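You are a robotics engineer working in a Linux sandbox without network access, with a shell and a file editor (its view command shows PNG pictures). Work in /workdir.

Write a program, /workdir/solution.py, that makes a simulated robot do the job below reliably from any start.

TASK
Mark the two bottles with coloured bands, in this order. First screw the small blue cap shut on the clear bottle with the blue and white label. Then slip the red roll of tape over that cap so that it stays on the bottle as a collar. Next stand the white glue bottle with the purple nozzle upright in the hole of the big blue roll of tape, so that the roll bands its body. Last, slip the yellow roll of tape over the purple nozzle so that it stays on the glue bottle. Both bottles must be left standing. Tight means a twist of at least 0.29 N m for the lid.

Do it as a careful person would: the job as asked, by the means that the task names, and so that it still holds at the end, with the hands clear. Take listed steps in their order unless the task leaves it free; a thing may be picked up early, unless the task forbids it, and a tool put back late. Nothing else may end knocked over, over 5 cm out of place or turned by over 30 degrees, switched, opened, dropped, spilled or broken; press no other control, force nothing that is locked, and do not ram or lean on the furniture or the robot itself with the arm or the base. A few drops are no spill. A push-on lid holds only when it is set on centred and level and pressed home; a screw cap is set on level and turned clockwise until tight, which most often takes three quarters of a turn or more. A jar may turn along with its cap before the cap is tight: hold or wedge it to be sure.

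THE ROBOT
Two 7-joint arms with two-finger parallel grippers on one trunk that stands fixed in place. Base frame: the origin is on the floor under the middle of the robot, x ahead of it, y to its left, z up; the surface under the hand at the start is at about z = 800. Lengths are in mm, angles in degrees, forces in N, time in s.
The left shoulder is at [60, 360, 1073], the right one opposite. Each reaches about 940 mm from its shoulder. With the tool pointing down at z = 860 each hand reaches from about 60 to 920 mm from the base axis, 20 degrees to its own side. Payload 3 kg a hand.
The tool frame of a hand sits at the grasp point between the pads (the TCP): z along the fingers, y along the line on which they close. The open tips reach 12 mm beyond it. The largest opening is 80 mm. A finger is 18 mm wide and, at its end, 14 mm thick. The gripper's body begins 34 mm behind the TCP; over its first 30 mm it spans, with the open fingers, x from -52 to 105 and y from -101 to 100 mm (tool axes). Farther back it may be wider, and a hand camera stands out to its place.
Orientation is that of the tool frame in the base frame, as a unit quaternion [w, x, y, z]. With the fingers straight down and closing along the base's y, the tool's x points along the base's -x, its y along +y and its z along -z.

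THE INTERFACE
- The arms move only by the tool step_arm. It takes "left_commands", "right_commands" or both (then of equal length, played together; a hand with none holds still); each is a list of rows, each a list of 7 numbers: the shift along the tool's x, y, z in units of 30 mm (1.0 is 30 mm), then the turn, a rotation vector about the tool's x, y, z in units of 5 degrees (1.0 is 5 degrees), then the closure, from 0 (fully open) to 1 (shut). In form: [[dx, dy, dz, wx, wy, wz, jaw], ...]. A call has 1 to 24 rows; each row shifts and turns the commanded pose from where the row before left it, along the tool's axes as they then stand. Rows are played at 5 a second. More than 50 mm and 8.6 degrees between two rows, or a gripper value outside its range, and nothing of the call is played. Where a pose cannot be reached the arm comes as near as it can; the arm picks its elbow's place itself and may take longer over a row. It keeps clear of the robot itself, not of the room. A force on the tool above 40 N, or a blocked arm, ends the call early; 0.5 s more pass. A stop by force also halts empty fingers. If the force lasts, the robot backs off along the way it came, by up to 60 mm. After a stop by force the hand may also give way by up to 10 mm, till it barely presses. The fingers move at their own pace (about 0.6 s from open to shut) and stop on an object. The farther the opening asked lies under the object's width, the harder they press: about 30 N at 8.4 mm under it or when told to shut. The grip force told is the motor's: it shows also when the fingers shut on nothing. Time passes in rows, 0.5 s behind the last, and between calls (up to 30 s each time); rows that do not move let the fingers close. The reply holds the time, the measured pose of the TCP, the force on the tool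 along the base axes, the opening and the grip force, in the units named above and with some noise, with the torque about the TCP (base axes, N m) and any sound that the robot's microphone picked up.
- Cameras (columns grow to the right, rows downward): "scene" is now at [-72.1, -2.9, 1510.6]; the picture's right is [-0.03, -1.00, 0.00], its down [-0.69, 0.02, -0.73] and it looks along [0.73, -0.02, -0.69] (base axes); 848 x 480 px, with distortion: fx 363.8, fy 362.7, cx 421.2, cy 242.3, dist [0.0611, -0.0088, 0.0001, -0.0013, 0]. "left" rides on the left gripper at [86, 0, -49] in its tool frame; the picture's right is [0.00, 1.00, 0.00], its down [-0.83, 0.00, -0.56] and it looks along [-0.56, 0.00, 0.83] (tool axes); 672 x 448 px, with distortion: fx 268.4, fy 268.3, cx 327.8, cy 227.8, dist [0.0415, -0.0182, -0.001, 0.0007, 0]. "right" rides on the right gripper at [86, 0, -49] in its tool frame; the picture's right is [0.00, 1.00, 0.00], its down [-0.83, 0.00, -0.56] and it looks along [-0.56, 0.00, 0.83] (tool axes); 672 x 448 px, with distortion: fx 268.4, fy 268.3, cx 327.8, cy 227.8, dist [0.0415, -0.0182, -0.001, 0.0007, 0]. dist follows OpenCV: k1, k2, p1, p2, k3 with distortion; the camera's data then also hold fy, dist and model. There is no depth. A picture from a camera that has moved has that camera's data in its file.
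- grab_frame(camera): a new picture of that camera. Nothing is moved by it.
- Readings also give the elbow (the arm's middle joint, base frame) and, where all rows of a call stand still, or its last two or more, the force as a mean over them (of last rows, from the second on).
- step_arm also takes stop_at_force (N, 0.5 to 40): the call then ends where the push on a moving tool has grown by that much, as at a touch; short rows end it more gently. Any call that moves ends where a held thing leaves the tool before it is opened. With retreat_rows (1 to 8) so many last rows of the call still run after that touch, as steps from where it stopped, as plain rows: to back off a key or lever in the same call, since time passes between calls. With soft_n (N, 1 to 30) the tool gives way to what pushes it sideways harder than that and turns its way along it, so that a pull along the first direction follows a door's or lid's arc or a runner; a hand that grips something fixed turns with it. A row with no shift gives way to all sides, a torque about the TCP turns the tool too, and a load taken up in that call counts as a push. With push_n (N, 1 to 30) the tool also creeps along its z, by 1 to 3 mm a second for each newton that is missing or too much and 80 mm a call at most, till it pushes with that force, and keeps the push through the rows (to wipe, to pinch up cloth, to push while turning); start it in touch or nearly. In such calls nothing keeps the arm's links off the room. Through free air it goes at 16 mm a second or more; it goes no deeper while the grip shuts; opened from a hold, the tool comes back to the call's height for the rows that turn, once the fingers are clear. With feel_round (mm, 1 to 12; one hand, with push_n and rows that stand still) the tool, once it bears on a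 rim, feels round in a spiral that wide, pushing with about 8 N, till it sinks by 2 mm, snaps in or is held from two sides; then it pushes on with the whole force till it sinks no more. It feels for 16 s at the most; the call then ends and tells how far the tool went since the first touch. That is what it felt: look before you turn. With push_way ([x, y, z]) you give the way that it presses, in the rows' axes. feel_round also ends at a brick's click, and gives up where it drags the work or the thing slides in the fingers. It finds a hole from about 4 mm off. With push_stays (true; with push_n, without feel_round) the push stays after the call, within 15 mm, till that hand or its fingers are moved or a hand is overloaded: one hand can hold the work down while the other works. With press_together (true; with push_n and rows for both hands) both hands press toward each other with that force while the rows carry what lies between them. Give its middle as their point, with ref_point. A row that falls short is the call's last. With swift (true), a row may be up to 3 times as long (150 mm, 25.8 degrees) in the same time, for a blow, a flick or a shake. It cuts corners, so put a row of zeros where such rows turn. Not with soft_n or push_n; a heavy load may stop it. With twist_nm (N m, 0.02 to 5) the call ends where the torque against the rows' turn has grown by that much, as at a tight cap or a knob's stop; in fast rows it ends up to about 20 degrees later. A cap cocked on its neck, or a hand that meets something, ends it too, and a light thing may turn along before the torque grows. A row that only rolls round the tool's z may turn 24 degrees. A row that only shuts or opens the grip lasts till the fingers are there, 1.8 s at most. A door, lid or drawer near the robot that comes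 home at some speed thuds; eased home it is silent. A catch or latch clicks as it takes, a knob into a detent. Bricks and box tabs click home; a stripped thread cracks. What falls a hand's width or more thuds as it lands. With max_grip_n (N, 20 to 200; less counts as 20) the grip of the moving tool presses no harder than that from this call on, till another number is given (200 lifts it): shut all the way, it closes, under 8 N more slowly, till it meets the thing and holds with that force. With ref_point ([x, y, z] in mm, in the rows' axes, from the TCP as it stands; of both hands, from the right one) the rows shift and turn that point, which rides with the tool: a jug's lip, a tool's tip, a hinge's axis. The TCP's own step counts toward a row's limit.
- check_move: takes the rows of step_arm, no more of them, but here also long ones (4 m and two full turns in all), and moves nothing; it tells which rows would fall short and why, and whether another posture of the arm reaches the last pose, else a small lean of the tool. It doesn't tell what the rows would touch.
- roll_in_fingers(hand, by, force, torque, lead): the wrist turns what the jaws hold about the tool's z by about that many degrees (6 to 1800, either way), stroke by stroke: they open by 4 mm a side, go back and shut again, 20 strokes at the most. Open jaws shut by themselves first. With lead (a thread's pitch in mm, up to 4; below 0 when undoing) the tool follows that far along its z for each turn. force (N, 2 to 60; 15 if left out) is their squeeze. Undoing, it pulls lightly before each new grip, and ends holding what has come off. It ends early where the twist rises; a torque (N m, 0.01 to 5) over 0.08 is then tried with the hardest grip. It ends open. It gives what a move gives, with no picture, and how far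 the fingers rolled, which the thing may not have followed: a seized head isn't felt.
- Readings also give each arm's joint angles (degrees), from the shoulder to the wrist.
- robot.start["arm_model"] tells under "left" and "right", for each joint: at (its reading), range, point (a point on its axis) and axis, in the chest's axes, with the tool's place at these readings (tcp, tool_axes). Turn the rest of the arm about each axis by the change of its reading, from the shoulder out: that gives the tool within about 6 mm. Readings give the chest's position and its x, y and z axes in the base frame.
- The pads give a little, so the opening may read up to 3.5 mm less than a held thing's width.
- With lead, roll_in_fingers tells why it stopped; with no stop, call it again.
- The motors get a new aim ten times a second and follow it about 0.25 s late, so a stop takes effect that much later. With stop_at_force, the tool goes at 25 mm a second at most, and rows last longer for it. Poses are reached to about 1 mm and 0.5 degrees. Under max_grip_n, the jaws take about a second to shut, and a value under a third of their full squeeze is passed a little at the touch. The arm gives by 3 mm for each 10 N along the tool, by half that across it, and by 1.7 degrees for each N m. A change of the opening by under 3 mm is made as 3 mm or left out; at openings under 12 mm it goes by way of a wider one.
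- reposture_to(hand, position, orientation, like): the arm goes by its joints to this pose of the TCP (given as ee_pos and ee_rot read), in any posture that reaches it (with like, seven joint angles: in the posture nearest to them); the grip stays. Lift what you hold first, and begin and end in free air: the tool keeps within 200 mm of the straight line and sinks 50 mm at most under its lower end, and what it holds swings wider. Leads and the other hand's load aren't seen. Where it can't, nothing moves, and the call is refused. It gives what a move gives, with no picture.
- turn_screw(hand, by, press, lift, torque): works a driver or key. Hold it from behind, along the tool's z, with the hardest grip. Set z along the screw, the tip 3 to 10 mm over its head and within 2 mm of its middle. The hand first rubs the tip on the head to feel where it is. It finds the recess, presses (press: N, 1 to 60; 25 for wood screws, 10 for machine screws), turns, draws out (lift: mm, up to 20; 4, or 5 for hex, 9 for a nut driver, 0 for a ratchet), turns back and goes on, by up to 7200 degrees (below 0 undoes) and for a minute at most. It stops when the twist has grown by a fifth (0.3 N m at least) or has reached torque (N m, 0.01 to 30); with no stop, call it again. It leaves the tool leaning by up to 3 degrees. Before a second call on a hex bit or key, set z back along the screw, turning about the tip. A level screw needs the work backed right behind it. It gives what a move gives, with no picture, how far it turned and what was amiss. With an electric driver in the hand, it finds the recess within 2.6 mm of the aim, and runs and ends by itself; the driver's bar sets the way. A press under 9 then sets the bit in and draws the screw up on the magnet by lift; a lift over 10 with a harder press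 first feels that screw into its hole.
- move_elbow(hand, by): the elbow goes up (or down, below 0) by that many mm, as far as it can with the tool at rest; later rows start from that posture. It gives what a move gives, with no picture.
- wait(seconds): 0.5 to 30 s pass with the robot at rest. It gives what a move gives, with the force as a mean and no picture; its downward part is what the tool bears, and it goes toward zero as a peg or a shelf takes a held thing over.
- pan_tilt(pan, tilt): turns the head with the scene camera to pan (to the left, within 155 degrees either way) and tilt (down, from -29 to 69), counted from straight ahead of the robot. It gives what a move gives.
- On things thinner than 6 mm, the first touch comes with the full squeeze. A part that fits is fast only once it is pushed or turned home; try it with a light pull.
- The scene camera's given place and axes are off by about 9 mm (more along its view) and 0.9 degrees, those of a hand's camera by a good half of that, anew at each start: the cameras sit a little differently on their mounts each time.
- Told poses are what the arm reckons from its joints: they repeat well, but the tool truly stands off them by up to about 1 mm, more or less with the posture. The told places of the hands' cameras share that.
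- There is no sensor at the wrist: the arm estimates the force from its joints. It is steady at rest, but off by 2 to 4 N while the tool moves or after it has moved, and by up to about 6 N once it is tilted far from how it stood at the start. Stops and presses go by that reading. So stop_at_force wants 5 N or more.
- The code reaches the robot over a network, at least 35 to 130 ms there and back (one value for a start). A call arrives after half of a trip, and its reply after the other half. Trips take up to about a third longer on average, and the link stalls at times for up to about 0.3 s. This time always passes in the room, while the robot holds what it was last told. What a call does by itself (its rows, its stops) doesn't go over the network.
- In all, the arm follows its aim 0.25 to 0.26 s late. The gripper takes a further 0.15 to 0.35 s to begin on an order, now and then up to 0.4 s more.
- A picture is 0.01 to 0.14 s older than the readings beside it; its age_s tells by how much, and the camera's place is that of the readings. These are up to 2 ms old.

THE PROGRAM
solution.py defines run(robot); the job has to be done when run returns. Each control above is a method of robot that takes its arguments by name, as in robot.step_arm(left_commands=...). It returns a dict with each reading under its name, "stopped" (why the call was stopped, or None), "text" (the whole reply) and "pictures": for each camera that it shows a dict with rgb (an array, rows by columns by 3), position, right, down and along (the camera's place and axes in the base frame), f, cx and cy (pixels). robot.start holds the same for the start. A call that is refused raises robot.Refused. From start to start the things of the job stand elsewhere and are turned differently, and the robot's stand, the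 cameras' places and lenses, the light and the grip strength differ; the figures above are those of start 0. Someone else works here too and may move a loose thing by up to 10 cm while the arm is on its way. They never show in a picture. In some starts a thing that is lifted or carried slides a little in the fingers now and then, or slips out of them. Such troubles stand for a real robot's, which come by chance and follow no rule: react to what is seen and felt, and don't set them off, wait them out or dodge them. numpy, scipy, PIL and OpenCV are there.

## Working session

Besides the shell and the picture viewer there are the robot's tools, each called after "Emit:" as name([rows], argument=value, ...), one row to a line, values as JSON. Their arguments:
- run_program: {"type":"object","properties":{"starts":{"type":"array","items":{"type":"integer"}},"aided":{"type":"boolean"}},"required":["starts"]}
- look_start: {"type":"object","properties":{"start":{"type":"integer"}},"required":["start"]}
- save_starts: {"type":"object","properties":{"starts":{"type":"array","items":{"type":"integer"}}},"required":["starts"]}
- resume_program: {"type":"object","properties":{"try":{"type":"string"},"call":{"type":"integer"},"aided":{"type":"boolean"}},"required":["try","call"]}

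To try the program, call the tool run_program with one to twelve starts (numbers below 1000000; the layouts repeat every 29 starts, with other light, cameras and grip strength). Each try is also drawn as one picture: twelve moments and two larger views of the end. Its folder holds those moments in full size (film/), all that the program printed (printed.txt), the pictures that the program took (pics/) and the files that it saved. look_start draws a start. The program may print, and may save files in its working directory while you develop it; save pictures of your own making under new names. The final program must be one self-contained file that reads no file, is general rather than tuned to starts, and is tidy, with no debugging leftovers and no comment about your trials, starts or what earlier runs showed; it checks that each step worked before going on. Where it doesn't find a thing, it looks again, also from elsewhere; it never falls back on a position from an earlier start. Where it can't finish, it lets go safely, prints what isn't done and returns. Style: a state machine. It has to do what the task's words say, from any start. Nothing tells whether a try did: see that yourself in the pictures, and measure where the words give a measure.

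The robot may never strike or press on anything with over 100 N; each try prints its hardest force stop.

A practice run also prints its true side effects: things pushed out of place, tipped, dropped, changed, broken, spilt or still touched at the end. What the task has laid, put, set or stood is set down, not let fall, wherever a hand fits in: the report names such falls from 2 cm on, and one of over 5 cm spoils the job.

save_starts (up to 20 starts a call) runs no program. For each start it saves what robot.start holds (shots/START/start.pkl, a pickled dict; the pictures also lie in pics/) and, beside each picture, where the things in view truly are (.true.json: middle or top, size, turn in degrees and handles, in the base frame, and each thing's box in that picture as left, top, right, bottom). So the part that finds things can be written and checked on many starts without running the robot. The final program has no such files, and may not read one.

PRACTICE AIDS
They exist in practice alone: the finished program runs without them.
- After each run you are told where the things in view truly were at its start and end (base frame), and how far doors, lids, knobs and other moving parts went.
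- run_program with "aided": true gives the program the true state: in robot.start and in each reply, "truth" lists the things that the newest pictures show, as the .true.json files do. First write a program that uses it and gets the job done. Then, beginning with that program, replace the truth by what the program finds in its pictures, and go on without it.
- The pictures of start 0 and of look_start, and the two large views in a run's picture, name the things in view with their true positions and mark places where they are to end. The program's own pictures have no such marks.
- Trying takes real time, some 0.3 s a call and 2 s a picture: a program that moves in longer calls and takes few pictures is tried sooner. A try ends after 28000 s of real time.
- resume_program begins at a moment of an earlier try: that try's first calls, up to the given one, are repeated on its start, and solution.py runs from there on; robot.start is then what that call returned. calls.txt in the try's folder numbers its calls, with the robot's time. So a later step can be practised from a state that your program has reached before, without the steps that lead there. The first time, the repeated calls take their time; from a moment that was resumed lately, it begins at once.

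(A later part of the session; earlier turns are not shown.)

Emit:
run_program(starts=[0,6,8,10,11,12,13,14,15,16,17,18], aided=true)

```text
start 0: the program ran to its end; ended at 518 s after 316 calls; force stops 0; side effects: none; picture: runs/018_start0/film.png
truly, at the start (base frame, mm): alcohol bottle middle [766.0, 113.0, 874.0], turned 115.0 degrees; insulating tape middle [885.0, 394.0, 809.0], turned 172.0 degrees; glue bottle middle [755.0, -86.0, 887.0], turned 85.0 degrees; masking tape middle [885.0, 49.0, 812.0], turned 76.0 degrees; insulating tape middle [869.0, -379.0, 809.0], turned 125.0 degrees; lid middle [770.0, 200.0, 808.0], turned -90.0 degrees
truly, at the end (base frame, mm): alcohol bottle middle [767.0, 114.0, 874.0], turned 110.0 degrees; insulating tape middle [767.0, 114.0, 930.0], turned 111.0 degrees; glue bottle middle [888.0, 51.0, 887.0], turned 160.0 degrees; masking tape middle [885.0, 49.0, 812.0], turned 76.0 degrees; insulating tape middle [887.0, 51.0, 930.0], turned 140.0 degrees; lid middle [767.0, 114.0, 944.0], turned 15.0 degrees; blue battery plug middle [985.0, -28.0, 804.0], turned 0.0 degrees; red lead of the blue battery middle [996.0, 25.0, 804.0]; black lead of the blue battery middle [1006.0, 25.0, 803.0]; flight battery middle [985.0, 100.0, 814.0], turned -90.0 degrees; right tricopter motor middle [1060.0, -229.0, 822.0], turned to -0.0 degrees (shut 0.0, open 360.0)
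truly, parts that move: beeper switch slides from 0 (shut) to 10 (open) mm: 0 at the start, 0 to 0 on the way, 0 at the end; throttle stick turns from -26 (shut) to 26 (open) degrees: -26 at the start, -26 to -26 on the way, -26 at the end; arming switch slides from 0 (shut) to 10 (open) mm: 0 at the start, 0 to 0 on the way, 0 at the end; radio power switch slides from 0 (shut) to 10 (open) mm: 0 at the start, 0 to 0 on the way, 0 at the end; pitch stick turns from -26 (shut) to 26 (open) degrees: 0 at the start, 0 to 0 on the way, 0 at the end; tail tricopter motor turns from 0 (shut) to 360 (open) degrees: -0 at the start, -0 to -0 on the way, -0 at the end; right tricopter motor turns from 0 (shut) to 360 (open) degrees: -0 at the start, -0 to -0 on the way, -0 at the end; flight camera turns from 0 (shut) to 50 (open) degrees: 17 at the start, 17 to 17 on the way, 17 at the end
END 0 517.9 316 {'glue', 'red', 'yellow', 'cap'} True

start 6: the program ran to its end; ended at 396 s after 234 calls; force stops 0; side effects: none; picture: runs/018_start6/film.png
truly, at the start (base frame, mm): alcohol bottle middle [655.0, 141.0, 874.0], turned 108.0 degrees; insulating tape middle [728.0, 332.0, 809.0], turned -109.0 degrees; glue bottle middle [701.0, -186.0, 887.0], turned -128.0 degrees; masking tape middle [770.0, -27.0, 812.0], turned -147.0 degrees; insulating tape middle [670.0, -301.0, 809.0], turned -148.0 degrees; lid middle [670.0, 250.0, 808.0], turned -90.0 degrees; arming switch middle [879.0, 370.0, 840.0], slid to 0.0 (shut 0.0, open 10.0)
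truly, at the end (base frame, mm): alcohol bottle middle [655.0, 141.0, 874.0], turned 103.0 degrees; insulating tape middle [655.0, 141.0, 931.0], turned -124.0 degrees; glue bottle middle [771.0, -26.0, 887.0], turned -128.0 degrees; masking tape middle [770.0, -27.0, 812.0], turned -147.0 degrees; insulating tape middle [770.0, -27.0, 930.0], turned -125.0 degrees; lid middle [655.0, 141.0, 944.0], turned 29.0 degrees; blue battery plug middle [885.0, 21.0, 804.0], turned 0.0 degrees; right tricopter motor middle [960.0, -179.0, 822.0], turned to -0.0 degrees (shut 0.0, open 360.0); red lead of the blue battery middle [896.0, 74.0, 804.0]; black lead of the blue battery middle [906.0, 75.0, 803.0]; thin bamboo skewer middle [999.0, -55.0, 809.0], turned 131.0 degrees; tricopter frame middle [1049.0, -305.0, 835.0], turned 180.0 degrees; printed servo horn middle [997.0, -256.0, 803.0], turned 180.0 degrees; flight battery middle [885.0, 150.0, 814.0], turned -90.0 degrees; tail tricopter motor middle [927.0, -433.0, 866.0], turned to -0.0 degrees (shut 0.0, open 360.0); white cable tie middle [1040.0, -128.0, 802.0], turned 130.0 degrees
truly, parts that move: arming switch slides from 0 (shut) to 10 (open) mm: 0 at the start, 0 to 0 on the way, 0 at the end; beeper switch slides from 0 (shut) to 10 (open) mm: 0 at the start, 0 to 0 on the way, 0 at the end; pitch stick turns from -26 (shut) to 26 (open) degrees: 0 at the start, 0 to 0 on the way, 0 at the end; throttle stick turns from -26 (shut) to 26 (open) degrees: -26 at the start, -26 to -26 on the way, -26 at the end; radio power switch slides from 0 (shut) to 10 (open) mm: 0 at the start, 0 to 0 on the way, 0 at the end; front left motor turns from 0 (shut) to 360 (open) degrees: -0 at the start, -0 to -0 on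 the way, -0 at the end; flight camera turns from 0 (shut) to 50 (open) degrees: 17 at the start, 17 to 17 on the way, 17 at the end; tail tricopter motor turns from 0 (shut) to 360 (open) degrees: -0 at the start, -0 to -0 on the way, -0 at the end
END 0 395.8 234 {'glue', 'yellow', 'red', 'cap'} True

start 8: the program ran to its end; ended at 463 s after 267 calls; force stops 0; side effects: none; picture: runs/018_start8/film.png
truly, at the start (base frame, mm): alcohol bottle middle [735.0, 137.0, 874.0], turned -163.0 degrees; insulating tape middle [799.0, 437.0, 809.0], turned -26.0 degrees; glue bottle middle [854.0, -201.0, 887.0], turned -42.0 degrees; masking tape middle [861.0, 24.0, 812.0], turned 56.0 degrees; insulating tape middle [900.0, -478.0, 809.0], turned 144.0 degrees; lid middle [770.0, 200.0, 808.0], turned -90.0 degrees
truly, at the end (base frame, mm): alcohol bottle middle [734.0, 136.0, 874.0], turned -172.0 degrees; insulating tape middle [734.0, 135.0, 931.0], turned -41.0 degrees; glue bottle middle [863.0, 26.0, 887.0], turned -35.0 degrees; masking tape middle [861.0, 24.0, 812.0], turned 56.0 degrees; insulating tape middle [862.0, 25.0, 930.0], turned -171.0 degrees; lid middle [734.0, 136.0, 944.0], turned -1.0 degrees; blue battery plug middle [985.0, -29.0, 804.0], turned 0.0 degrees; red lead of the blue battery middle [996.0, 24.0, 804.0]; black lead of the blue battery middle [1006.0, 25.0, 803.0]; flight battery middle [985.0, 100.0, 814.0], turned -90.0 degrees; right tricopter motor middle [1060.0, -229.0, 822.0], turned to -0.0 degrees (shut 0.0, open 360.0)
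truly, parts that move: beeper switch slides from 0 (shut) to 10 (open) mm: 0 at the start, 0 to 0 on the way, 0 at the end; throttle stick turns from -26 (shut) to 26 (open) degrees: -26 at the start, -26 to -26 on the way, -26 at the end; arming switch slides from 0 (shut) to 10 (open) mm: 0 at the start, 0 to 0 on the way, 0 at the end; radio power switch slides from 0 (shut) to 10 (open) mm: 0 at the start, 0 to 0 on the way, 0 at the end; pitch stick turns from -26 (shut) to 26 (open) degrees: 0 at the start, 0 to 0 on the way, 0 at the end; tail tricopter motor turns from 0 (shut) to 360 (open) degrees: -0 at the start, -0 to -0 on the way, -0 at the end; right tricopter motor turns from 0 (shut) to 360 (open) degrees: -0 at the start, -0 to -0 on the way, -0 at the end; flight camera turns from 0 (shut) to 50 (open) degrees: 17 at the start, 17 to 17 on the way, 17 at the end
PLACE: the right hand did not arrive: stopped in row 6 (right hand): the held thing left the tool; the commanded pose is now the measured one
END 1 462.6 267 {'red', 'glue', 'cap', 'yellow'} True

start 10: the program ran to its end; ended at 383 s after 230 calls; force stops 0; side effects: none; picture: runs/018_start10/film.png
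truly, at the start (base frame, mm): alcohol bottle middle [707.0, 78.0, 874.0], turned 118.0 degrees; insulating tape middle [675.0, 289.0, 809.0], turned 30.0 degrees; glue bottle middle [721.0, -248.0, 887.0], turned 91.0 degrees; masking tape middle [654.0, -62.0, 812.0], turned 68.0 degrees; insulating tape middle [610.0, -483.0, 809.0], turned -115.0 degrees; lid middle [670.0, 200.0, 808.0], turned -90.0 degrees
truly, at the end (base frame, mm): alcohol bottle middle [707.0, 79.0, 874.0], turned 114.0 degrees; insulating tape middle [708.0, 79.0, 931.0], turned 14.0 degrees; glue bottle middle [656.0, -62.0, 887.0], turned 91.0 degrees; masking tape middle [654.0, -62.0, 812.0], turned 68.0 degrees; insulating tape middle [656.0, -62.0, 930.0], turned -70.0 degrees; lid middle [707.0, 79.0, 944.0], turned -101.0 degrees; blue battery plug middle [885.0, -28.0, 804.0], turned 0.0 degrees; red lead of the blue battery middle [896.0, 25.0, 804.0]; black lead of the blue battery middle [906.0, 25.0, 803.0]; right tricopter motor middle [960.0, -229.0, 822.0], turned to -0.0 degrees (shut 0.0, open 360.0); flight battery middle [885.0, 100.0, 814.0], turned -90.0 degrees; thin bamboo skewer middle [999.0, -104.0, 809.0], turned 131.0 degrees; tricopter frame middle [1049.0, -354.0, 835.0], turned -180.0 degrees; printed servo horn middle [997.0, -306.0, 803.0], turned 180.0 degrees; white cable tie middle [1040.0, -177.0, 802.0], turned 130.0 degrees; front left propeller middle [1059.0, 7.0, 835.0], turned -90.0 degrees
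truly, parts that move: arming switch slides from 0 (shut) to 10 (open) mm: 0 at the start, 0 to 0 on the way, 0 at the end; beeper switch slides from 0 (shut) to 10 (open) mm: 0 at the start, 0 to 0 on the way, 0 at the end; pitch stick turns from -26 (shut) to 26 (open) degrees: 0 at the start, 0 to 0 on the way, 0 at the end; throttle stick turns from -26 (shut) to 26 (open) degrees: -26 at the start, -26 to -26 on the way, -26 at the end; radio power switch slides from 0 (shut) to 10 (open) mm: 0 at the start, 0 to 0 on the way, 0 at the end; flight camera turns from 0 (shut) to 50 (open) degrees: 17 at the start, 17 to 17 on the way, 17 at the end; tail tricopter motor turns from 0 (shut) to 360 (open) degrees: -0 at the start, -0 to -0 on the way, -0 at the end; right tricopter motor turns from 0 (shut) to 360 (open) degrees: -0 at the start, -0 to -0 on the way, -0 at the end
END 0 382.8 230 {'cap', 'yellow', 'red', 'glue'} True

start 11: the program ran to its end; ended at 426 s after 254 calls; force stops 0; side effects: none; picture: runs/018_start11/film.png
truly, at the start (base frame, mm): alcohol bottle middle [752.0, 47.0, 874.0], turned -1.0 degrees; insulating tape middle [666.0, 348.0, 809.0], turned -74.0 degrees; glue bottle middle [683.0, -257.0, 887.0], turned 102.0 degrees; masking tape middle [833.0, -244.0, 812.0], turned -44.0 degrees; insulating tape middle [675.0, -449.0, 809.0], turned -63.0 degrees; lid middle [720.0, 150.0, 808.0], turned -90.0 degrees
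truly, at the end (base frame, mm): alcohol bottle middle [752.0, 46.0, 874.0], turned -13.0 degrees; insulating tape middle [752.0, 46.0, 930.0], turned -163.0 degrees; glue bottle middle [836.0, -244.0, 887.0], turned 105.0 degrees; masking tape middle [833.0, -244.0, 812.0], turned -44.0 degrees; insulating tape middle [835.0, -245.0, 930.0], turned -51.0 degrees; lid middle [752.0, 46.0, 944.0], turned 2.0 degrees; blue battery plug middle [935.0, -79.0, 804.0], turned 0.0 degrees; red lead of the blue battery middle [946.0, -26.0, 804.0]; black lead of the blue battery middle [956.0, -25.0, 803.0]; flight battery middle [935.0, 50.0, 814.0], turned -90.0 degrees; right tricopter motor middle [1010.0, -279.0, 822.0], turned to -0.0 degrees (shut 0.0, open 360.0); thin bamboo skewer middle [1049.0, -155.0, 809.0], turned 131.0 degrees
truly, parts that move: beeper switch slides from 0 (shut) to 10 (open) mm: 0 at the start, 0 to 0 on the way, 0 at the end; arming switch slides from 0 (shut) to 10 (open) mm: 0 at the start, 0 to 0 on the way, 0 at the end; throttle stick turns from -26 (shut) to 26 (open) degrees: -26 at the start, -26 to -26 on the way, -26 at the end; radio power switch slides from 0 (shut) to 10 (open) mm: 0 at the start, 0 to 0 on the way, 0 at the end; pitch stick turns from -26 (shut) to 26 (open) degrees: 0 at the start, 0 to 0 on the way, 0 at the end; tail tricopter motor turns from 0 (shut) to 360 (open) degrees: -0 at the start, -0 to -0 on the way, -0 at the end; right tricopter motor turns from 0 (shut) to 360 (open) degrees: -0 at the start, -0 to -0 on the way, -0 at the end; left tricopter motor turns from 0 (shut) to 360 (open) degrees: -0 at the start, -0 to -0 on the way, -0 at the end
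END 0 425.4 254 {'cap', 'yellow', 'red', 'glue'} True

start 12: the program ran to its end; ended at 394 s after 242 calls; force stops 0; side effects: none; picture: runs/018_start12/film.png
truly, at the start (base frame, mm): alcohol bottle middle [668.0, 102.0, 874.0], turned -90.0 degrees; insulating tape middle [735.0, 566.0, 809.0], turned -83.0 degrees; glue bottle middle [817.0, -70.0, 887.0], turned 164.0 degrees; masking tape middle [696.0, -104.0, 812.0], turned -168.0 degrees; insulating tape middle [739.0, -244.0, 809.0], turned 30.0 degrees; lid middle [670.0, 250.0, 808.0], turned -90.0 degrees
truly, at the end (base frame, mm): alcohol bottle middle [669.0, 100.0, 874.0], turned -113.0 degrees; insulating tape middle [669.0, 100.0, 930.0], turned -113.0 degrees; glue bottle middle [698.0, -104.0, 887.0], turned 48.0 degrees; masking tape middle [696.0, -104.0, 812.0], turned -168.0 degrees; insulating tape middle [697.0, -104.0, 930.0], turned 15.0 degrees; lid middle [669.0, 100.0, 943.0], turned -19.0 degrees; blue battery plug middle [885.0, 21.0, 804.0], turned 0.0 degrees; right tricopter motor middle [960.0, -179.0, 822.0], turned to -0.0 degrees (shut 0.0, open 360.0); red lead of the blue battery middle [896.0, 74.0, 804.0]; black lead of the blue battery middle [906.0, 75.0, 803.0]; thin bamboo skewer middle [999.0, -55.0, 809.0], turned 131.0 degrees; tricopter frame middle [1049.0, -305.0, 835.0], turned 180.0 degrees; printed servo horn middle [997.0, -256.0, 803.0], turned 180.0 degrees; flight battery middle [885.0, 150.0, 814.0], turned -90.0 degrees; tail tricopter motor middle [927.0, -433.0, 866.0], turned to -0.0 degrees (shut 0.0, open 360.0); white cable tie middle [1040.0, -128.0, 802.0], turned 130.0 degrees
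truly, parts that move: arming switch slides from 0 (shut) to 10 (open) mm: 0 at the start, 0 to 0 on the way, 0 at the end; beeper switch slides from 0 (shut) to 10 (open) mm: 0 at the start, 0 to 0 on the way, 0 at the end; pitch stick turns from -26 (shut) to 26 (open) degrees: 0 at the start, 0 to 0 on the way, 0 at the end; throttle stick turns from -26 (shut) to 26 (open) degrees: -26 at the start, -26 to -26 on the way, -26 at the end; radio power switch slides from 0 (shut) to 10 (open) mm: 0 at the start, 0 to 0 on the way, 0 at the end; front left motor turns from 0 (shut) to 360 (open) degrees: -0 at the start, -0 to -0 on the way, -0 at the end; flight camera turns from 0 (shut) to 50 (open) degrees: 17 at the start, 17 to 17 on the way, 17 at the end; tail tricopter motor turns from 0 (shut) to 360 (open) degrees: -0 at the start, -0 to -0 on the way, -0 at the end
END 0 393.9 242 {'red', 'yellow', 'cap', 'glue'} True

start 13: the program ran to its end; ended at 711 s after 430 calls; force stops 0; side effects: none; picture: runs/018_start13/film.png
truly, at the start (base frame, mm): alcohol bottle middle [854.0, 64.0, 874.0], turned 99.0 degrees; insulating tape middle [829.0, 239.0, 809.0], turned 9.0 degrees; glue bottle middle [728.0, -268.0, 887.0], turned -146.0 degrees; masking tape middle [890.0, -62.0, 812.0], turned -173.0 degrees; insulating tape middle [727.0, -497.0, 809.0], turned 113.0 degrees
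truly, at the end (base frame, mm): alcohol bottle middle [853.0, 67.0, 874.0], turned 95.0 degrees; insulating tape middle [853.0, 67.0, 930.0], turned 36.0 degrees; glue bottle middle [892.0, -61.0, 887.0], turned -145.0 degrees; masking tape middle [890.0, -62.0, 812.0], turned -173.0 degrees; insulating tape middle [892.0, -62.0, 930.0], turned -122.0 degrees; lid middle [853.0, 67.0, 944.0], turned -4.0 degrees; red lead of the blue battery middle [996.0, -25.0, 804.0]; black lead of the blue battery middle [1006.0, -25.0, 803.0]; flight battery middle [985.0, 50.0, 814.0], turned -90.0 degrees; right tricopter motor middle [1060.0, -279.0, 822.0], turned to -0.0 degrees (shut 0.0, open 360.0)
truly, parts that move: beeper switch slides from 0 (shut) to 10 (open) mm: 0 at the start, 0 to 0 on the way, 0 at the end; throttle stick turns from -26 (shut) to 26 (open) degrees: -26 at the start, -26 to -26 on the way, -26 at the end; arming switch slides from 0 (shut) to 10 (open) mm: 0 at the start, 0 to 0 on the way, 0 at the end; radio power switch slides from 0 (shut) to 10 (open) mm: 0 at the start, 0 to 0 on the way, 0 at the end; pitch stick turns from -26 (shut) to 26 (open) degrees: 0 at the start, 0 to 0 on the way, 0 at the end; tail tricopter motor turns from 0 (shut) to 360 (open) degrees: -0 at the start, -0 to -0 on the way, -0 at the end; right tricopter motor turns from 0 (shut) to 360 (open) degrees: -0 at the start, -0 to -0 on the way, -0 at the end; flight camera turns from 0 (shut) to 50 (open) degrees: 17 at the start, 17 to 17 on the way, 17 at the end
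PLACE: the left hand did not arrive: stopped in row 17 (left hand): the held thing left the tool; the commanded pose is now the measured one
PLACE: the left hand did not arrive: stopped in row 8 (left hand): the held thing left the tool; the commanded pose is now the measured one
PLACE: the right hand did not arrive: stopped in row 9 (right hand): the held thing left the tool; the commanded pose is now the measured one
END 3 710.4 430 {'cap', 'yellow', 'red', 'glue'} True

start 14: the program ran to its end; ended at 783 s after 430 calls; force stops 0; side effects: alcohol tipped; spilled 52 ml or g; alcohol was pushed out of place; something was spilt; picture: runs/018_start14/film.png
truly, at the start (base frame, mm): alcohol bottle middle [810.0, 172.0, 874.0], turned -11.0 degrees; insulating tape middle [664.0, 385.0, 809.0], turned 36.0 degrees; glue bottle middle [762.0, -107.0, 887.0], turned 179.0 degrees; masking tape middle [766.0, 44.0, 812.0], turned -132.0 degrees; insulating tape middle [840.0, -363.0, 809.0], turned 96.0 degrees; lid middle [720.0, 250.0, 808.0], turned -90.0 degrees
truly, at the end (base frame, mm): alcohol bottle middle [805.0, 271.0, 827.0], turned 5.0 degrees; insulating tape middle [664.0, 385.0, 809.0], turned 36.0 degrees; glue bottle middle [762.0, -107.0, 887.0], turned 179.0 degrees; masking tape middle [766.0, 44.0, 812.0], turned -132.0 degrees; insulating tape middle [840.0, -363.0, 809.0], turned 96.0 degrees
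truly, parts that move: arming switch slides from 0 (shut) to 10 (open) mm: 0 at the start, 0 to 0 on the way, 0 at the end; beeper switch slides from 0 (shut) to 10 (open) mm: 0 at the start, 0 to 0 on the way, 0 at the end; throttle stick turns from -26 (shut) to 26 (open) degrees: -26 at the start, -26 to -26 on the way, -26 at the end; radio power switch slides from 0 (shut) to 10 (open) mm: 0 at the start, 0 to 0 on the way, 0 at the end; pitch stick turns from -26 (shut) to 26 (open) degrees: 0 at the start, 0 to 0 on the way, 0 at the end; tail tricopter motor turns from 0 (shut) to 360 (open) degrees: -0 at the start, -0 to -0 on the way, -0 at the end; right tricopter motor turns from 0 (shut) to 360 (open) degrees: -0 at the start, -0 to -0 on the way, -0 at the end; left tricopter motor turns from 0 (shut) to 360 (open) degrees: -0 at the start, -0 to -0 on the way, -0 at the end
FETCH: the left hand did not arrive: stopped in row 2 (left hand): the force on the tool changed by as much as was asked; the commanded pose now lies on the row's line, as far along as the tool got
FETCH: the left hand did not arrive: stopped in row 2 (left hand): the force on the tool changed by as much as was asked; the commanded pose now lies on the row's line, as far along as the tool got
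FETCH: the left hand did not arrive: stopped in row 2 (left hand): the force on the tool changed by as much as was asked; the commanded pose now lies on the row's line, as far along as the tool got
FETCH: the left hand did not arrive: stopped in row 2 (left hand): the force on the tool changed by as much as was asked; the commanded pose now lies on the row's line, as far along as the tool got
FETCH: the left hand did not arrive: stopped in row 3 (left hand): the force on the tool changed by as much as was asked; the commanded pose now lies on the row's line, as far along as the tool got
FETCH: the left hand did not arrive: stopped in row 3 (left hand): the force on the tool changed by as much as was asked; the commanded pose now lies on the row's line, as far along as the tool got
FETCH: the left hand did not arrive: stopped in row 3 (left hand): the force on the tool changed by as much as was asked; the commanded pose now lies on the row's line, as far along as the tool got
FETCH: the left hand did not arrive: stopped in row 3 (left hand): the force on the tool changed by as much as was asked; the commanded pose now lies on the row's line, as far along as the tool got
FETCH: the left hand did not arrive: stopped in row 3 (left hand): the force on the tool changed by as much as was asked; the commanded pose now lies on the row's line, as far along as the tool got
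FETCH: the left hand did not arrive: stopped in row 3 (left hand): the force on the tool changed by as much as was asked; the commanded pose now lies on the row's line, as far along as the tool got
FETCH: the left hand did not arrive: stopped in row 2 (left hand): the force on the tool changed by as much as was asked; the commanded pose now lies on the row's line, as far along as the tool got
Not done: putting the blue cap in its place, putting the red roll in its place, putting the glue bottle in its place, putting the yellow roll in its place, turning the cap tight
END 11 782.8 430 set() False

start 15: the program ran to its end; ended at 983 s after 546 calls; force stops 0; side effects: none; picture: runs/018_start15/film.png
truly, at the start (base frame, mm): alcohol bottle middle [791.0, 171.0, 874.0], turned -122.0 degrees; insulating tape middle [670.0, 382.0, 809.0], turned -29.0 degrees; glue bottle middle [850.0, -262.0, 887.0], turned 61.0 degrees; masking tape middle [797.0, 36.0, 812.0], turned 84.0 degrees; insulating tape middle [724.0, -342.0, 809.0], turned 146.0 degrees; lid middle [720.0, 250.0, 808.0], turned -90.0 degrees
truly, at the end (base frame, mm): alcohol bottle middle [791.0, 171.0, 874.0], turned -122.0 degrees; insulating tape middle [670.0, 382.0, 809.0], turned -29.0 degrees; glue bottle middle [850.0, -262.0, 887.0], turned 61.0 degrees; masking tape middle [797.0, 36.0, 812.0], turned 84.0 degrees; insulating tape middle [724.0, -342.0, 809.0], turned 146.0 degrees
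truly, parts that move: arming switch slides from 0 (shut) to 10 (open) mm: 0 at the start, 0 to 0 on the way, 0 at the end; beeper switch slides from 0 (shut) to 10 (open) mm: 0 at the start, 0 to 0 on the way, 0 at the end; throttle stick turns from -26 (shut) to 26 (open) degrees: -26 at the start, -26 to -26 on the way, -26 at the end; radio power switch slides from 0 (shut) to 10 (open) mm: 0 at the start, 0 to 0 on the way, 0 at the end; pitch stick turns from -26 (shut) to 26 (open) degrees: 0 at the start, 0 to 0 on the way, 0 at the end; tail tricopter motor turns from 0 (shut) to 360 (open) degrees: -0 at the start, -0 to -0 on the way, -0 at the end; right tricopter motor turns from 0 (shut) to 360 (open) degrees: -0 at the start, -0 to -0 on the way, -0 at the end; flight camera turns from 0 (shut) to 50 (open) degrees: 17 at the start, 17 to 17 on the way, 17 at the end
PLACE: the blue cap has slipped
PLACE: the blue cap has slipped
PLACE: the blue cap has slipped
PLACE: the blue cap has slipped
PLACE: the blue cap has slipped
PLACE: the blue cap has slipped
PLACE: the blue cap has slipped
PLACE: the blue cap has slipped
PLACE: the blue cap has slipped
PLACE: the blue cap has slipped
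PLACE: the blue cap has slipped
Not done: putting the blue cap in its place, putting the red roll in its place, putting the glue bottle in its place, putting the yellow roll in its place, turning the cap tight
END 11 982.9 546 set() False

start 16: the program ran to its end; ended at 427 s after 267 calls; force stops 0; side effects: none; picture: runs/018_start16/film.png
truly, at the start (base frame, mm): alcohol bottle middle [654.0, 61.0, 874.0], turned 59.0 degrees; insulating tape middle [611.0, 490.0, 809.0], turned -19.0 degrees; glue bottle middle [774.0, -246.0, 887.0], turned -86.0 degrees; masking tape middle [666.0, -123.0, 812.0], turned 169.0 degrees; insulating tape middle [679.0, -367.0, 809.0], turned -132.0 degrees; lid middle [670.0, 200.0, 808.0], turned -90.0 degrees; arming switch middle [879.0, 320.0, 840.0], slid to 0.0 (shut 0.0, open 10.0)
truly, at the end (base frame, mm): alcohol bottle middle [655.0, 60.0, 874.0], turned 51.0 degrees; insulating tape middle [655.0, 60.0, 931.0], turned -49.0 degrees; glue bottle middle [666.0, -123.0, 887.0], turned -85.0 degrees; masking tape middle [666.0, -123.0, 812.0], turned 169.0 degrees; insulating tape middle [666.0, -123.0, 930.0], turned -119.0 degrees; lid middle [655.0, 60.0, 944.0], turned 9.0 degrees; blue battery plug middle [885.0, -29.0, 804.0], turned 0.0 degrees; red lead of the blue battery middle [896.0, 24.0, 804.0]; black lead of the blue battery middle [906.0, 25.0, 803.0]; right tricopter motor middle [960.0, -229.0, 822.0], turned to -0.0 degrees (shut 0.0, open 360.0); flight battery middle [885.0, 100.0, 814.0], turned -90.0 degrees; thin bamboo skewer middle [999.0, -105.0, 809.0], turned 131.0 degrees; tricopter frame middle [1049.0, -355.0, 835.0], turned 180.0 degrees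; printed servo horn middle [997.0, -306.0, 803.0], turned 180.0 degrees; white cable tie middle [1040.0, -178.0, 802.0], turned 130.0 degrees; front left propeller middle [1059.0, 7.0, 835.0], turned -90.0 degrees
truly, parts that move: arming switch slides from 0 (shut) to 10 (open) mm: 0 at the start, 0 to 0 on the way, 0 at the end; beeper switch slides from 0 (shut) to 10 (open) mm: 0 at the start, 0 to 0 on the way, 0 at the end; pitch stick turns from -26 (shut) to 26 (open) degrees: 0 at the start, 0 to 0 on the way, 0 at the end; throttle stick turns from -26 (shut) to 26 (open) degrees: -26 at the start, -26 to -26 on the way, -26 at the end; radio power switch slides from 0 (shut) to 10 (open) mm: 0 at the start, 0 to 0 on the way, 0 at the end; flight camera turns from 0 (shut) to 50 (open) degrees: 17 at the start, 17 to 17 on the way, 17 at the end; tail tricopter motor turns from 0 (shut) to 360 (open) degrees: -0 at the start, -0 to -0 on the way, -0 at the end; right tricopter motor turns from 0 (shut) to 360 (open) degrees: -0 at the start, -0 to -0 on the way, -0 at the end
END 0 426.6 267 {'glue', 'yellow', 'cap', 'red'} True

start 17: the program ran to its end; ended at 553 s after 312 calls; force stops 0; side effects: none; picture: runs/018_start17/film.png
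truly, at the start (base frame, mm): alcohol bottle middle [815.0, 48.0, 874.0], turned -89.0 degrees; insulating tape middle [752.0, 533.0, 809.0], turned 88.0 degrees; glue bottle middle [732.0, -101.0, 887.0], turned -173.0 degrees; masking tape middle [718.0, 117.0, 812.0], turned 91.0 degrees; insulating tape middle [630.0, -433.0, 809.0], turned 109.0 degrees; lid middle [670.0, 250.0, 808.0], turned -90.0 degrees; right tricopter motor middle [960.0, -179.0, 822.0], turned to -0.0 degrees (shut 0.0, open 360.0)
truly, at the end (base frame, mm): alcohol bottle middle [812.0, 48.0, 874.0], turned -94.0 degrees; insulating tape middle [812.0, 48.0, 931.0], turned -17.0 degrees; glue bottle middle [719.0, 117.0, 887.0], turned -173.0 degrees; masking tape middle [718.0, 117.0, 812.0], turned 91.0 degrees; insulating tape middle [720.0, 118.0, 930.0], turned -88.0 degrees; lid middle [812.0, 48.0, 944.0], turned -157.0 degrees; blue battery plug middle [885.0, 21.0, 804.0], turned 0.0 degrees; right tricopter motor middle [960.0, -179.0, 822.0], turned to -0.0 degrees (shut 0.0, open 360.0); red lead of the blue battery middle [896.0, 74.0, 804.0]; black lead of the blue battery middle [906.0, 75.0, 803.0]; thin bamboo skewer middle [999.0, -55.0, 809.0], turned 131.0 degrees; tricopter frame middle [1049.0, -305.0, 835.0], turned 180.0 degrees; printed servo horn middle [997.0, -256.0, 803.0], turned 180.0 degrees; flight battery middle [885.0, 150.0, 814.0], turned -90.0 degrees; tail tricopter motor middle [927.0, -433.0, 866.0], turned to -0.0 degrees (shut 0.0, open 360.0); white cable tie middle [1040.0, -128.0, 802.0], turned 130.0 degrees
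truly, parts that move: right tricopter motor turns from 0 (shut) to 360 (open) degrees: -0 at the start, -0 to -0 on the way, -0 at the end; arming switch slides from 0 (shut) to 10 (open) mm: 0 at the start, 0 to 0 on the way, 0 at the end; beeper switch slides from 0 (shut) to 10 (open) mm: 0 at the start, 0 to 0 on the way, 0 at the end; pitch stick turns from -26 (shut) to 26 (open) degrees: 0 at the start, 0 to 0 on the way, 0 at the end; throttle stick turns from -26 (shut) to 26 (open) degrees: -26 at the start, -26 to -26 on the way, -26 at the end; radio power switch slides from 0 (shut) to 10 (open) mm: 0 at the start, 0 to 0 on the way, 0 at the end; flight camera turns from 0 (shut) to 50 (open) degrees: 17 at the start, 17 to 17 on the way, 17 at the end; front left motor turns from 0 (shut) to 360 (open) degrees: -0 at the start, -0 to -0 on the way, -0 at the end
PLACE: the place for the blue cap is out of reach
END 1 552.5 312 {'glue', 'yellow', 'cap', 'red'} True

start 18: the program ran to its end; ended at 1014 s after 622 calls; force stops 0; side effects: alcohol was pushed out of place; picture: runs/018_start18/film.png
truly, at the start (base frame, mm): alcohol bottle middle [865.0, 92.0, 874.0], turned -120.0 degrees; insulating tape middle [716.0, 357.0, 809.0], turned 16.0 degrees; glue bottle middle [927.0, -307.0, 887.0], turned -9.0 degrees; masking tape middle [787.0, -112.0, 812.0], turned 13.0 degrees; insulating tape middle [770.0, -427.0, 809.0], turned 88.0 degrees; lid middle [770.0, 150.0, 808.0], turned -90.0 degrees
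truly, at the end (base frame, mm): alcohol bottle middle [733.0, -3.0, 874.0], turned -124.0 degrees; insulating tape middle [716.0, 357.0, 809.0], turned 16.0 degrees; glue bottle middle [927.0, -307.0, 887.0], turned -9.0 degrees; masking tape middle [787.0, -112.0, 812.0], turned 13.0 degrees; insulating tape middle [770.0, -427.0, 809.0], turned 88.0 degrees
truly, parts that move: beeper switch slides from 0 (shut) to 10 (open) mm: 0 at the start, 0 to 0 on the way, 0 at the end; throttle stick turns from -26 (shut) to 26 (open) degrees: -26 at the start, -26 to -26 on the way, -26 at the end; arming switch slides from 0 (shut) to 10 (open) mm: 0 at the start, 0 to 0 on the way, 0 at the end; radio power switch slides from 0 (shut) to 10 (open) mm: 0 at the start, 0 to 0 on the way, 0 at the end; pitch stick turns from -26 (shut) to 26 (open) degrees: 0 at the start, 0 to 0 on the way, 0 at the end; tail tricopter motor turns from 0 (shut) to 360 (open) degrees: -0 at the start, -0 to -0 on the way, -0 at the end; right tricopter motor turns from 0 (shut) to 360 (open) degrees: -0 at the start, -0 to -0 on the way, -0 at the end; flight camera turns from 0 (shut) to 50 (open) degrees: 17 at the start, 17 to 17 on the way, 17 at the end
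FETCH: the clear bottle is not between the fingers
FETCH: the clear bottle is not between the fingers
FETCH: the clear bottle is not between the fingers
FETCH: the clear bottle is not between the fingers
FETCH: the clear bottle is not between the fingers
FETCH: the clear bottle is not between the fingers
FETCH: the clear bottle is not between the fingers
FETCH: the clear bottle is not between the fingers
FETCH: the clear bottle is not in sight
FETCH: the clear bottle is not between the fingers
FETCH: the clear bottle is not between the fingers
Not done: putting the red roll in its place, putting the glue bottle in its place, putting the yellow roll in its place
END 11 1014.0 622 {'cap'} True
```

```bash
cd /workdir && python3 dev/sum.py 018
```

```text
== 018_start0
   #194 find red off 93.0 worth 1.00 err [-0.  -0.5]
   hops 7 twists ['0.585'] END 0 517.9 316 {'glue', 'red', 'yellow', 'cap'} True
== 018_start6
    #43 HELD cap true-believed [-0.6 0.1 -2.7] tilt 0 w 26.6
    #44 held cap seen-guess [ 0.2 -0.2 -2.8] tilt 0.6 grip 26.2 w 26.6 #44 SLID, lean now 15.1
   hops 4 twists ['0.521'] END 0 395.8 234 {'glue', 'yellow', 'red', 'cap'} True
== 018_start8
    #43 HELD cap true-believed [ 0.6 -0.2 -1. ] tilt 3 w 26.6
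    #46 held cap seen-guess [ 0.1 -0.3 -2.4] tilt 0.6 grip 37.1 w 26.6 #46 SLID, lean now -45.2
    #47 HELD cap true-believed [-0.1 0.3 1. ] tilt 3 w 26.6
   PLACE: the right h  row 6 (right h): the he |  #158 HELD glue true-believed [-15.4 -29.4 -12.3] tilt 3 w 0.0  #158 stop at [873.0, -153.1, 959.6] 
   hops 5 twists ['0.421'] END 1 462.6 267 {'red', 'glue', 'cap', 'yellow'} True
== 018_start10
   hops 9 twists ['0.504'] END 0 382.8 230 {'cap', 'yellow', 'red', 'glue'} True
== 018_start11
   #200 find yellow off 84.1 worth 1.00 err [-0.1 -0.5]
   hops 4 twists ['0.412'] END 0 425.4 254 {'cap', 'yellow', 'red', 'glue'} True
== 018_start12
    #177 held glue seen-guess [ 1.7 1. -1.5] tilt 0.7 grip 25.8 w 29.0 #177 SLID, lean now -14.3
    #202 HELD yellow true-believed [-0.1 -1.3 -3.6] tilt 2 w 59.4
    #203 held yellow seen-guess [ 0.1 0.4 -3.8] tilt 2.5 grip 25.4 w 59.4 #203 SLID, lean now -2.7
   hops 4 twists ['0.512'] END 0 393.9 242 {'red', 'yellow', 'cap', 'glue'} True
== 018_start13
   #174 find red off 61.6 worth 0.99 err [-0.6 -1.4]
   PLACE: the left h  row 17 (left h): the hel |  #197 HELD red true-believed [ -7.1 27.5 -205.7] tilt 0 w 41.0  #197 stop at [835.0, 167.8, 1021.1] 
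   PLACE: the left h  row 8 (left h): the held |  #250 HELD red true-believed [ 0.8 2.1 -156.6] tilt 0 w 37.3  #250 stop at [826.7, 194.5, 971.6] 
   PLACE: the right h  row 9 (right h): the he |  #348 HELD yellow true-believed [ -2.5 1.7 -188.7] tilt 0 w 10.9  #348 stop at [727.7, -497.1, 1004.4] 
   hops 6 twists ['0.336'] END 3 710.4 430 {'cap', 'yellow', 'red', 'glue'} True
== 018_start14
   FETCH: the left h  row 2 (left h): the forc |  #37 stop at [723.3, 249.5, 839.7] 
   FETCH: the left h  row 2 (left h): the forc |  #76 stop at [724.3, 250.7, 840.7] 
   FETCH: the left h  row 2 (left h): the forc |  #115 stop at [725.0, 250.8, 839.7] 
   FETCH: the left h  row 2 (left h): the forc |  #154 stop at [724.7, 250.7, 839.8] 
   FETCH: the left h  row 3 (left h): the forc |  #193 stop at [724.5, 250.3, 840.2] 
   FETCH: the left h  row 3 (left h): the forc |  #232 stop at [724.6, 250.1, 840.1] 
   FETCH: the left h  row 3 (left h): the forc |  #271 stop at [724.3, 249.6, 839.8] 
   FETCH: the left h  row 3 (left h): the forc |  #310 stop at [725.0, 250.2, 840.4] 
   FETCH: the left h  row 3 (left h): the forc |  #349 stop at [724.1, 249.8, 840.0] 
   FETCH: the left h  row 3 (left h): the forc |  #388 stop at [724.8, 250.6, 839.9] 
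   FETCH: the left h  row 2 (left h): the forc |  #427 stop at [724.7, 250.6, 839.8] 
   hops 11 twists [] END 11 782.8 430 set() False
== 018_start15
   PLACE: the blue cap has slipped |  #41 HELD cap true-believed [-0.6 0.8 -0.2] tilt 0 w 26.8
   PLACE: the blue cap has slipped |  #91 HELD cap true-believed [-0.7 0.2 0.7] tilt 0 w 26.6
   PLACE: the blue cap has slipped |  #141 HELD cap true-believed [-0.4 0.9 -0.1] tilt 0 w 26.6
   PLACE: the blue cap has slipped |  #191 HELD cap true-believed [-0.4 0.3 -0.6] tilt 0 w 26.6
   PLACE: the blue cap has slipped |  #239 HELD cap true-believed [-1. 0.8 0. ] tilt 0 w 26.6
   PLACE: the blue cap has slipped |  #289 HELD cap true-believed [-1. 0.4 0.2] tilt 0 w 26.8
   PLACE: the blue cap has slipped |  #339 HELD cap true-believed [-0.1 -0.1 0.4] tilt 1 w 26.8
   PLACE: the blue cap has slipped |  #388 HELD cap true-believed [-0.4 0.2 0.8] tilt 0 w 26.8
   PLACE: the blue cap has slipped |  #438 HELD cap true-believed [ 0.1 0.5 -0.1] tilt 0 w 26.8
   PLACE: the blue cap has slipped |  #486 HELD cap true-believed [-0.4 0.7 -0.4] tilt 1 w 26.8
   PLACE: the blue cap has slipped |  #536 HELD cap true-believed [-0.6 0.3 0.3] tilt 1 w 26.8
   hops 11 twists [] END 11 982.9 546 set() False
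== 018_start16
   hops 5 twists ['0.542'] END 0 426.6 267 {'glue', 'yellow', 'cap', 'red'} True
== 018_start17
    #46 held cap seen-guess [-1.4 -0.6 3. ] tilt 0.2 grip 40.6 w 26.6 #46 SLID, lean now -44.2
    #47 HELD cap true-believed [-1.6 -0.5 -2.8] tilt 1 w 26.6
   #48 find bottle off 154.0 worth 0.67 err [208.5 481.2]
   PLACE: the place for the blue cap is out of reach | 
    #50 HELD cap true-believed [ 1.1 -0.9 -3.1] tilt 1 w 26.6
    #51 HELD cap true-believed [ 0.6 1.3 -2.9] tilt 1 w 26.6
   hops 7 twists ['0.385'] END 1 552.5 312 {'glue', 'yellow', 'cap', 'red'} True
== 018_start18
    #43 HELD cap true-believed [-0.4 -0.4 -1.2] tilt 3 w 26.4
    #45 HELD cap true-believed [ 0.1 -0. -2.6] tilt 1 w 26.4
    #46 held cap seen-guess [ 0.2 -0.4 -3.7] tilt 0.2 grip 40.0 w 26.4 #46 SLID, lean now -30.1
   FETCH: the clear bottle is not between the fingers | 
   FETCH: the clear bottle is not between the fingers | 
   FETCH: the clear bottle is not between the fingers | 
   FETCH: the clear bottle is not between the fingers | 
   FETCH: the clear bottle is not between the fingers | 
   FETCH: the clear bottle is not between the fingers | 
   FETCH: the clear bottle is not between the fingers | 
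   FETCH: the clear bottle is not between the fingers | 
   FETCH: the clear bottle is not in sight | 
   FETCH: the clear bottle is not between the fingers | 
   FETCH: the clear bottle is not between the fingers | 
   hops 3 twists ['0.448'] END 11 1014.0 622 {'cap'} True
```

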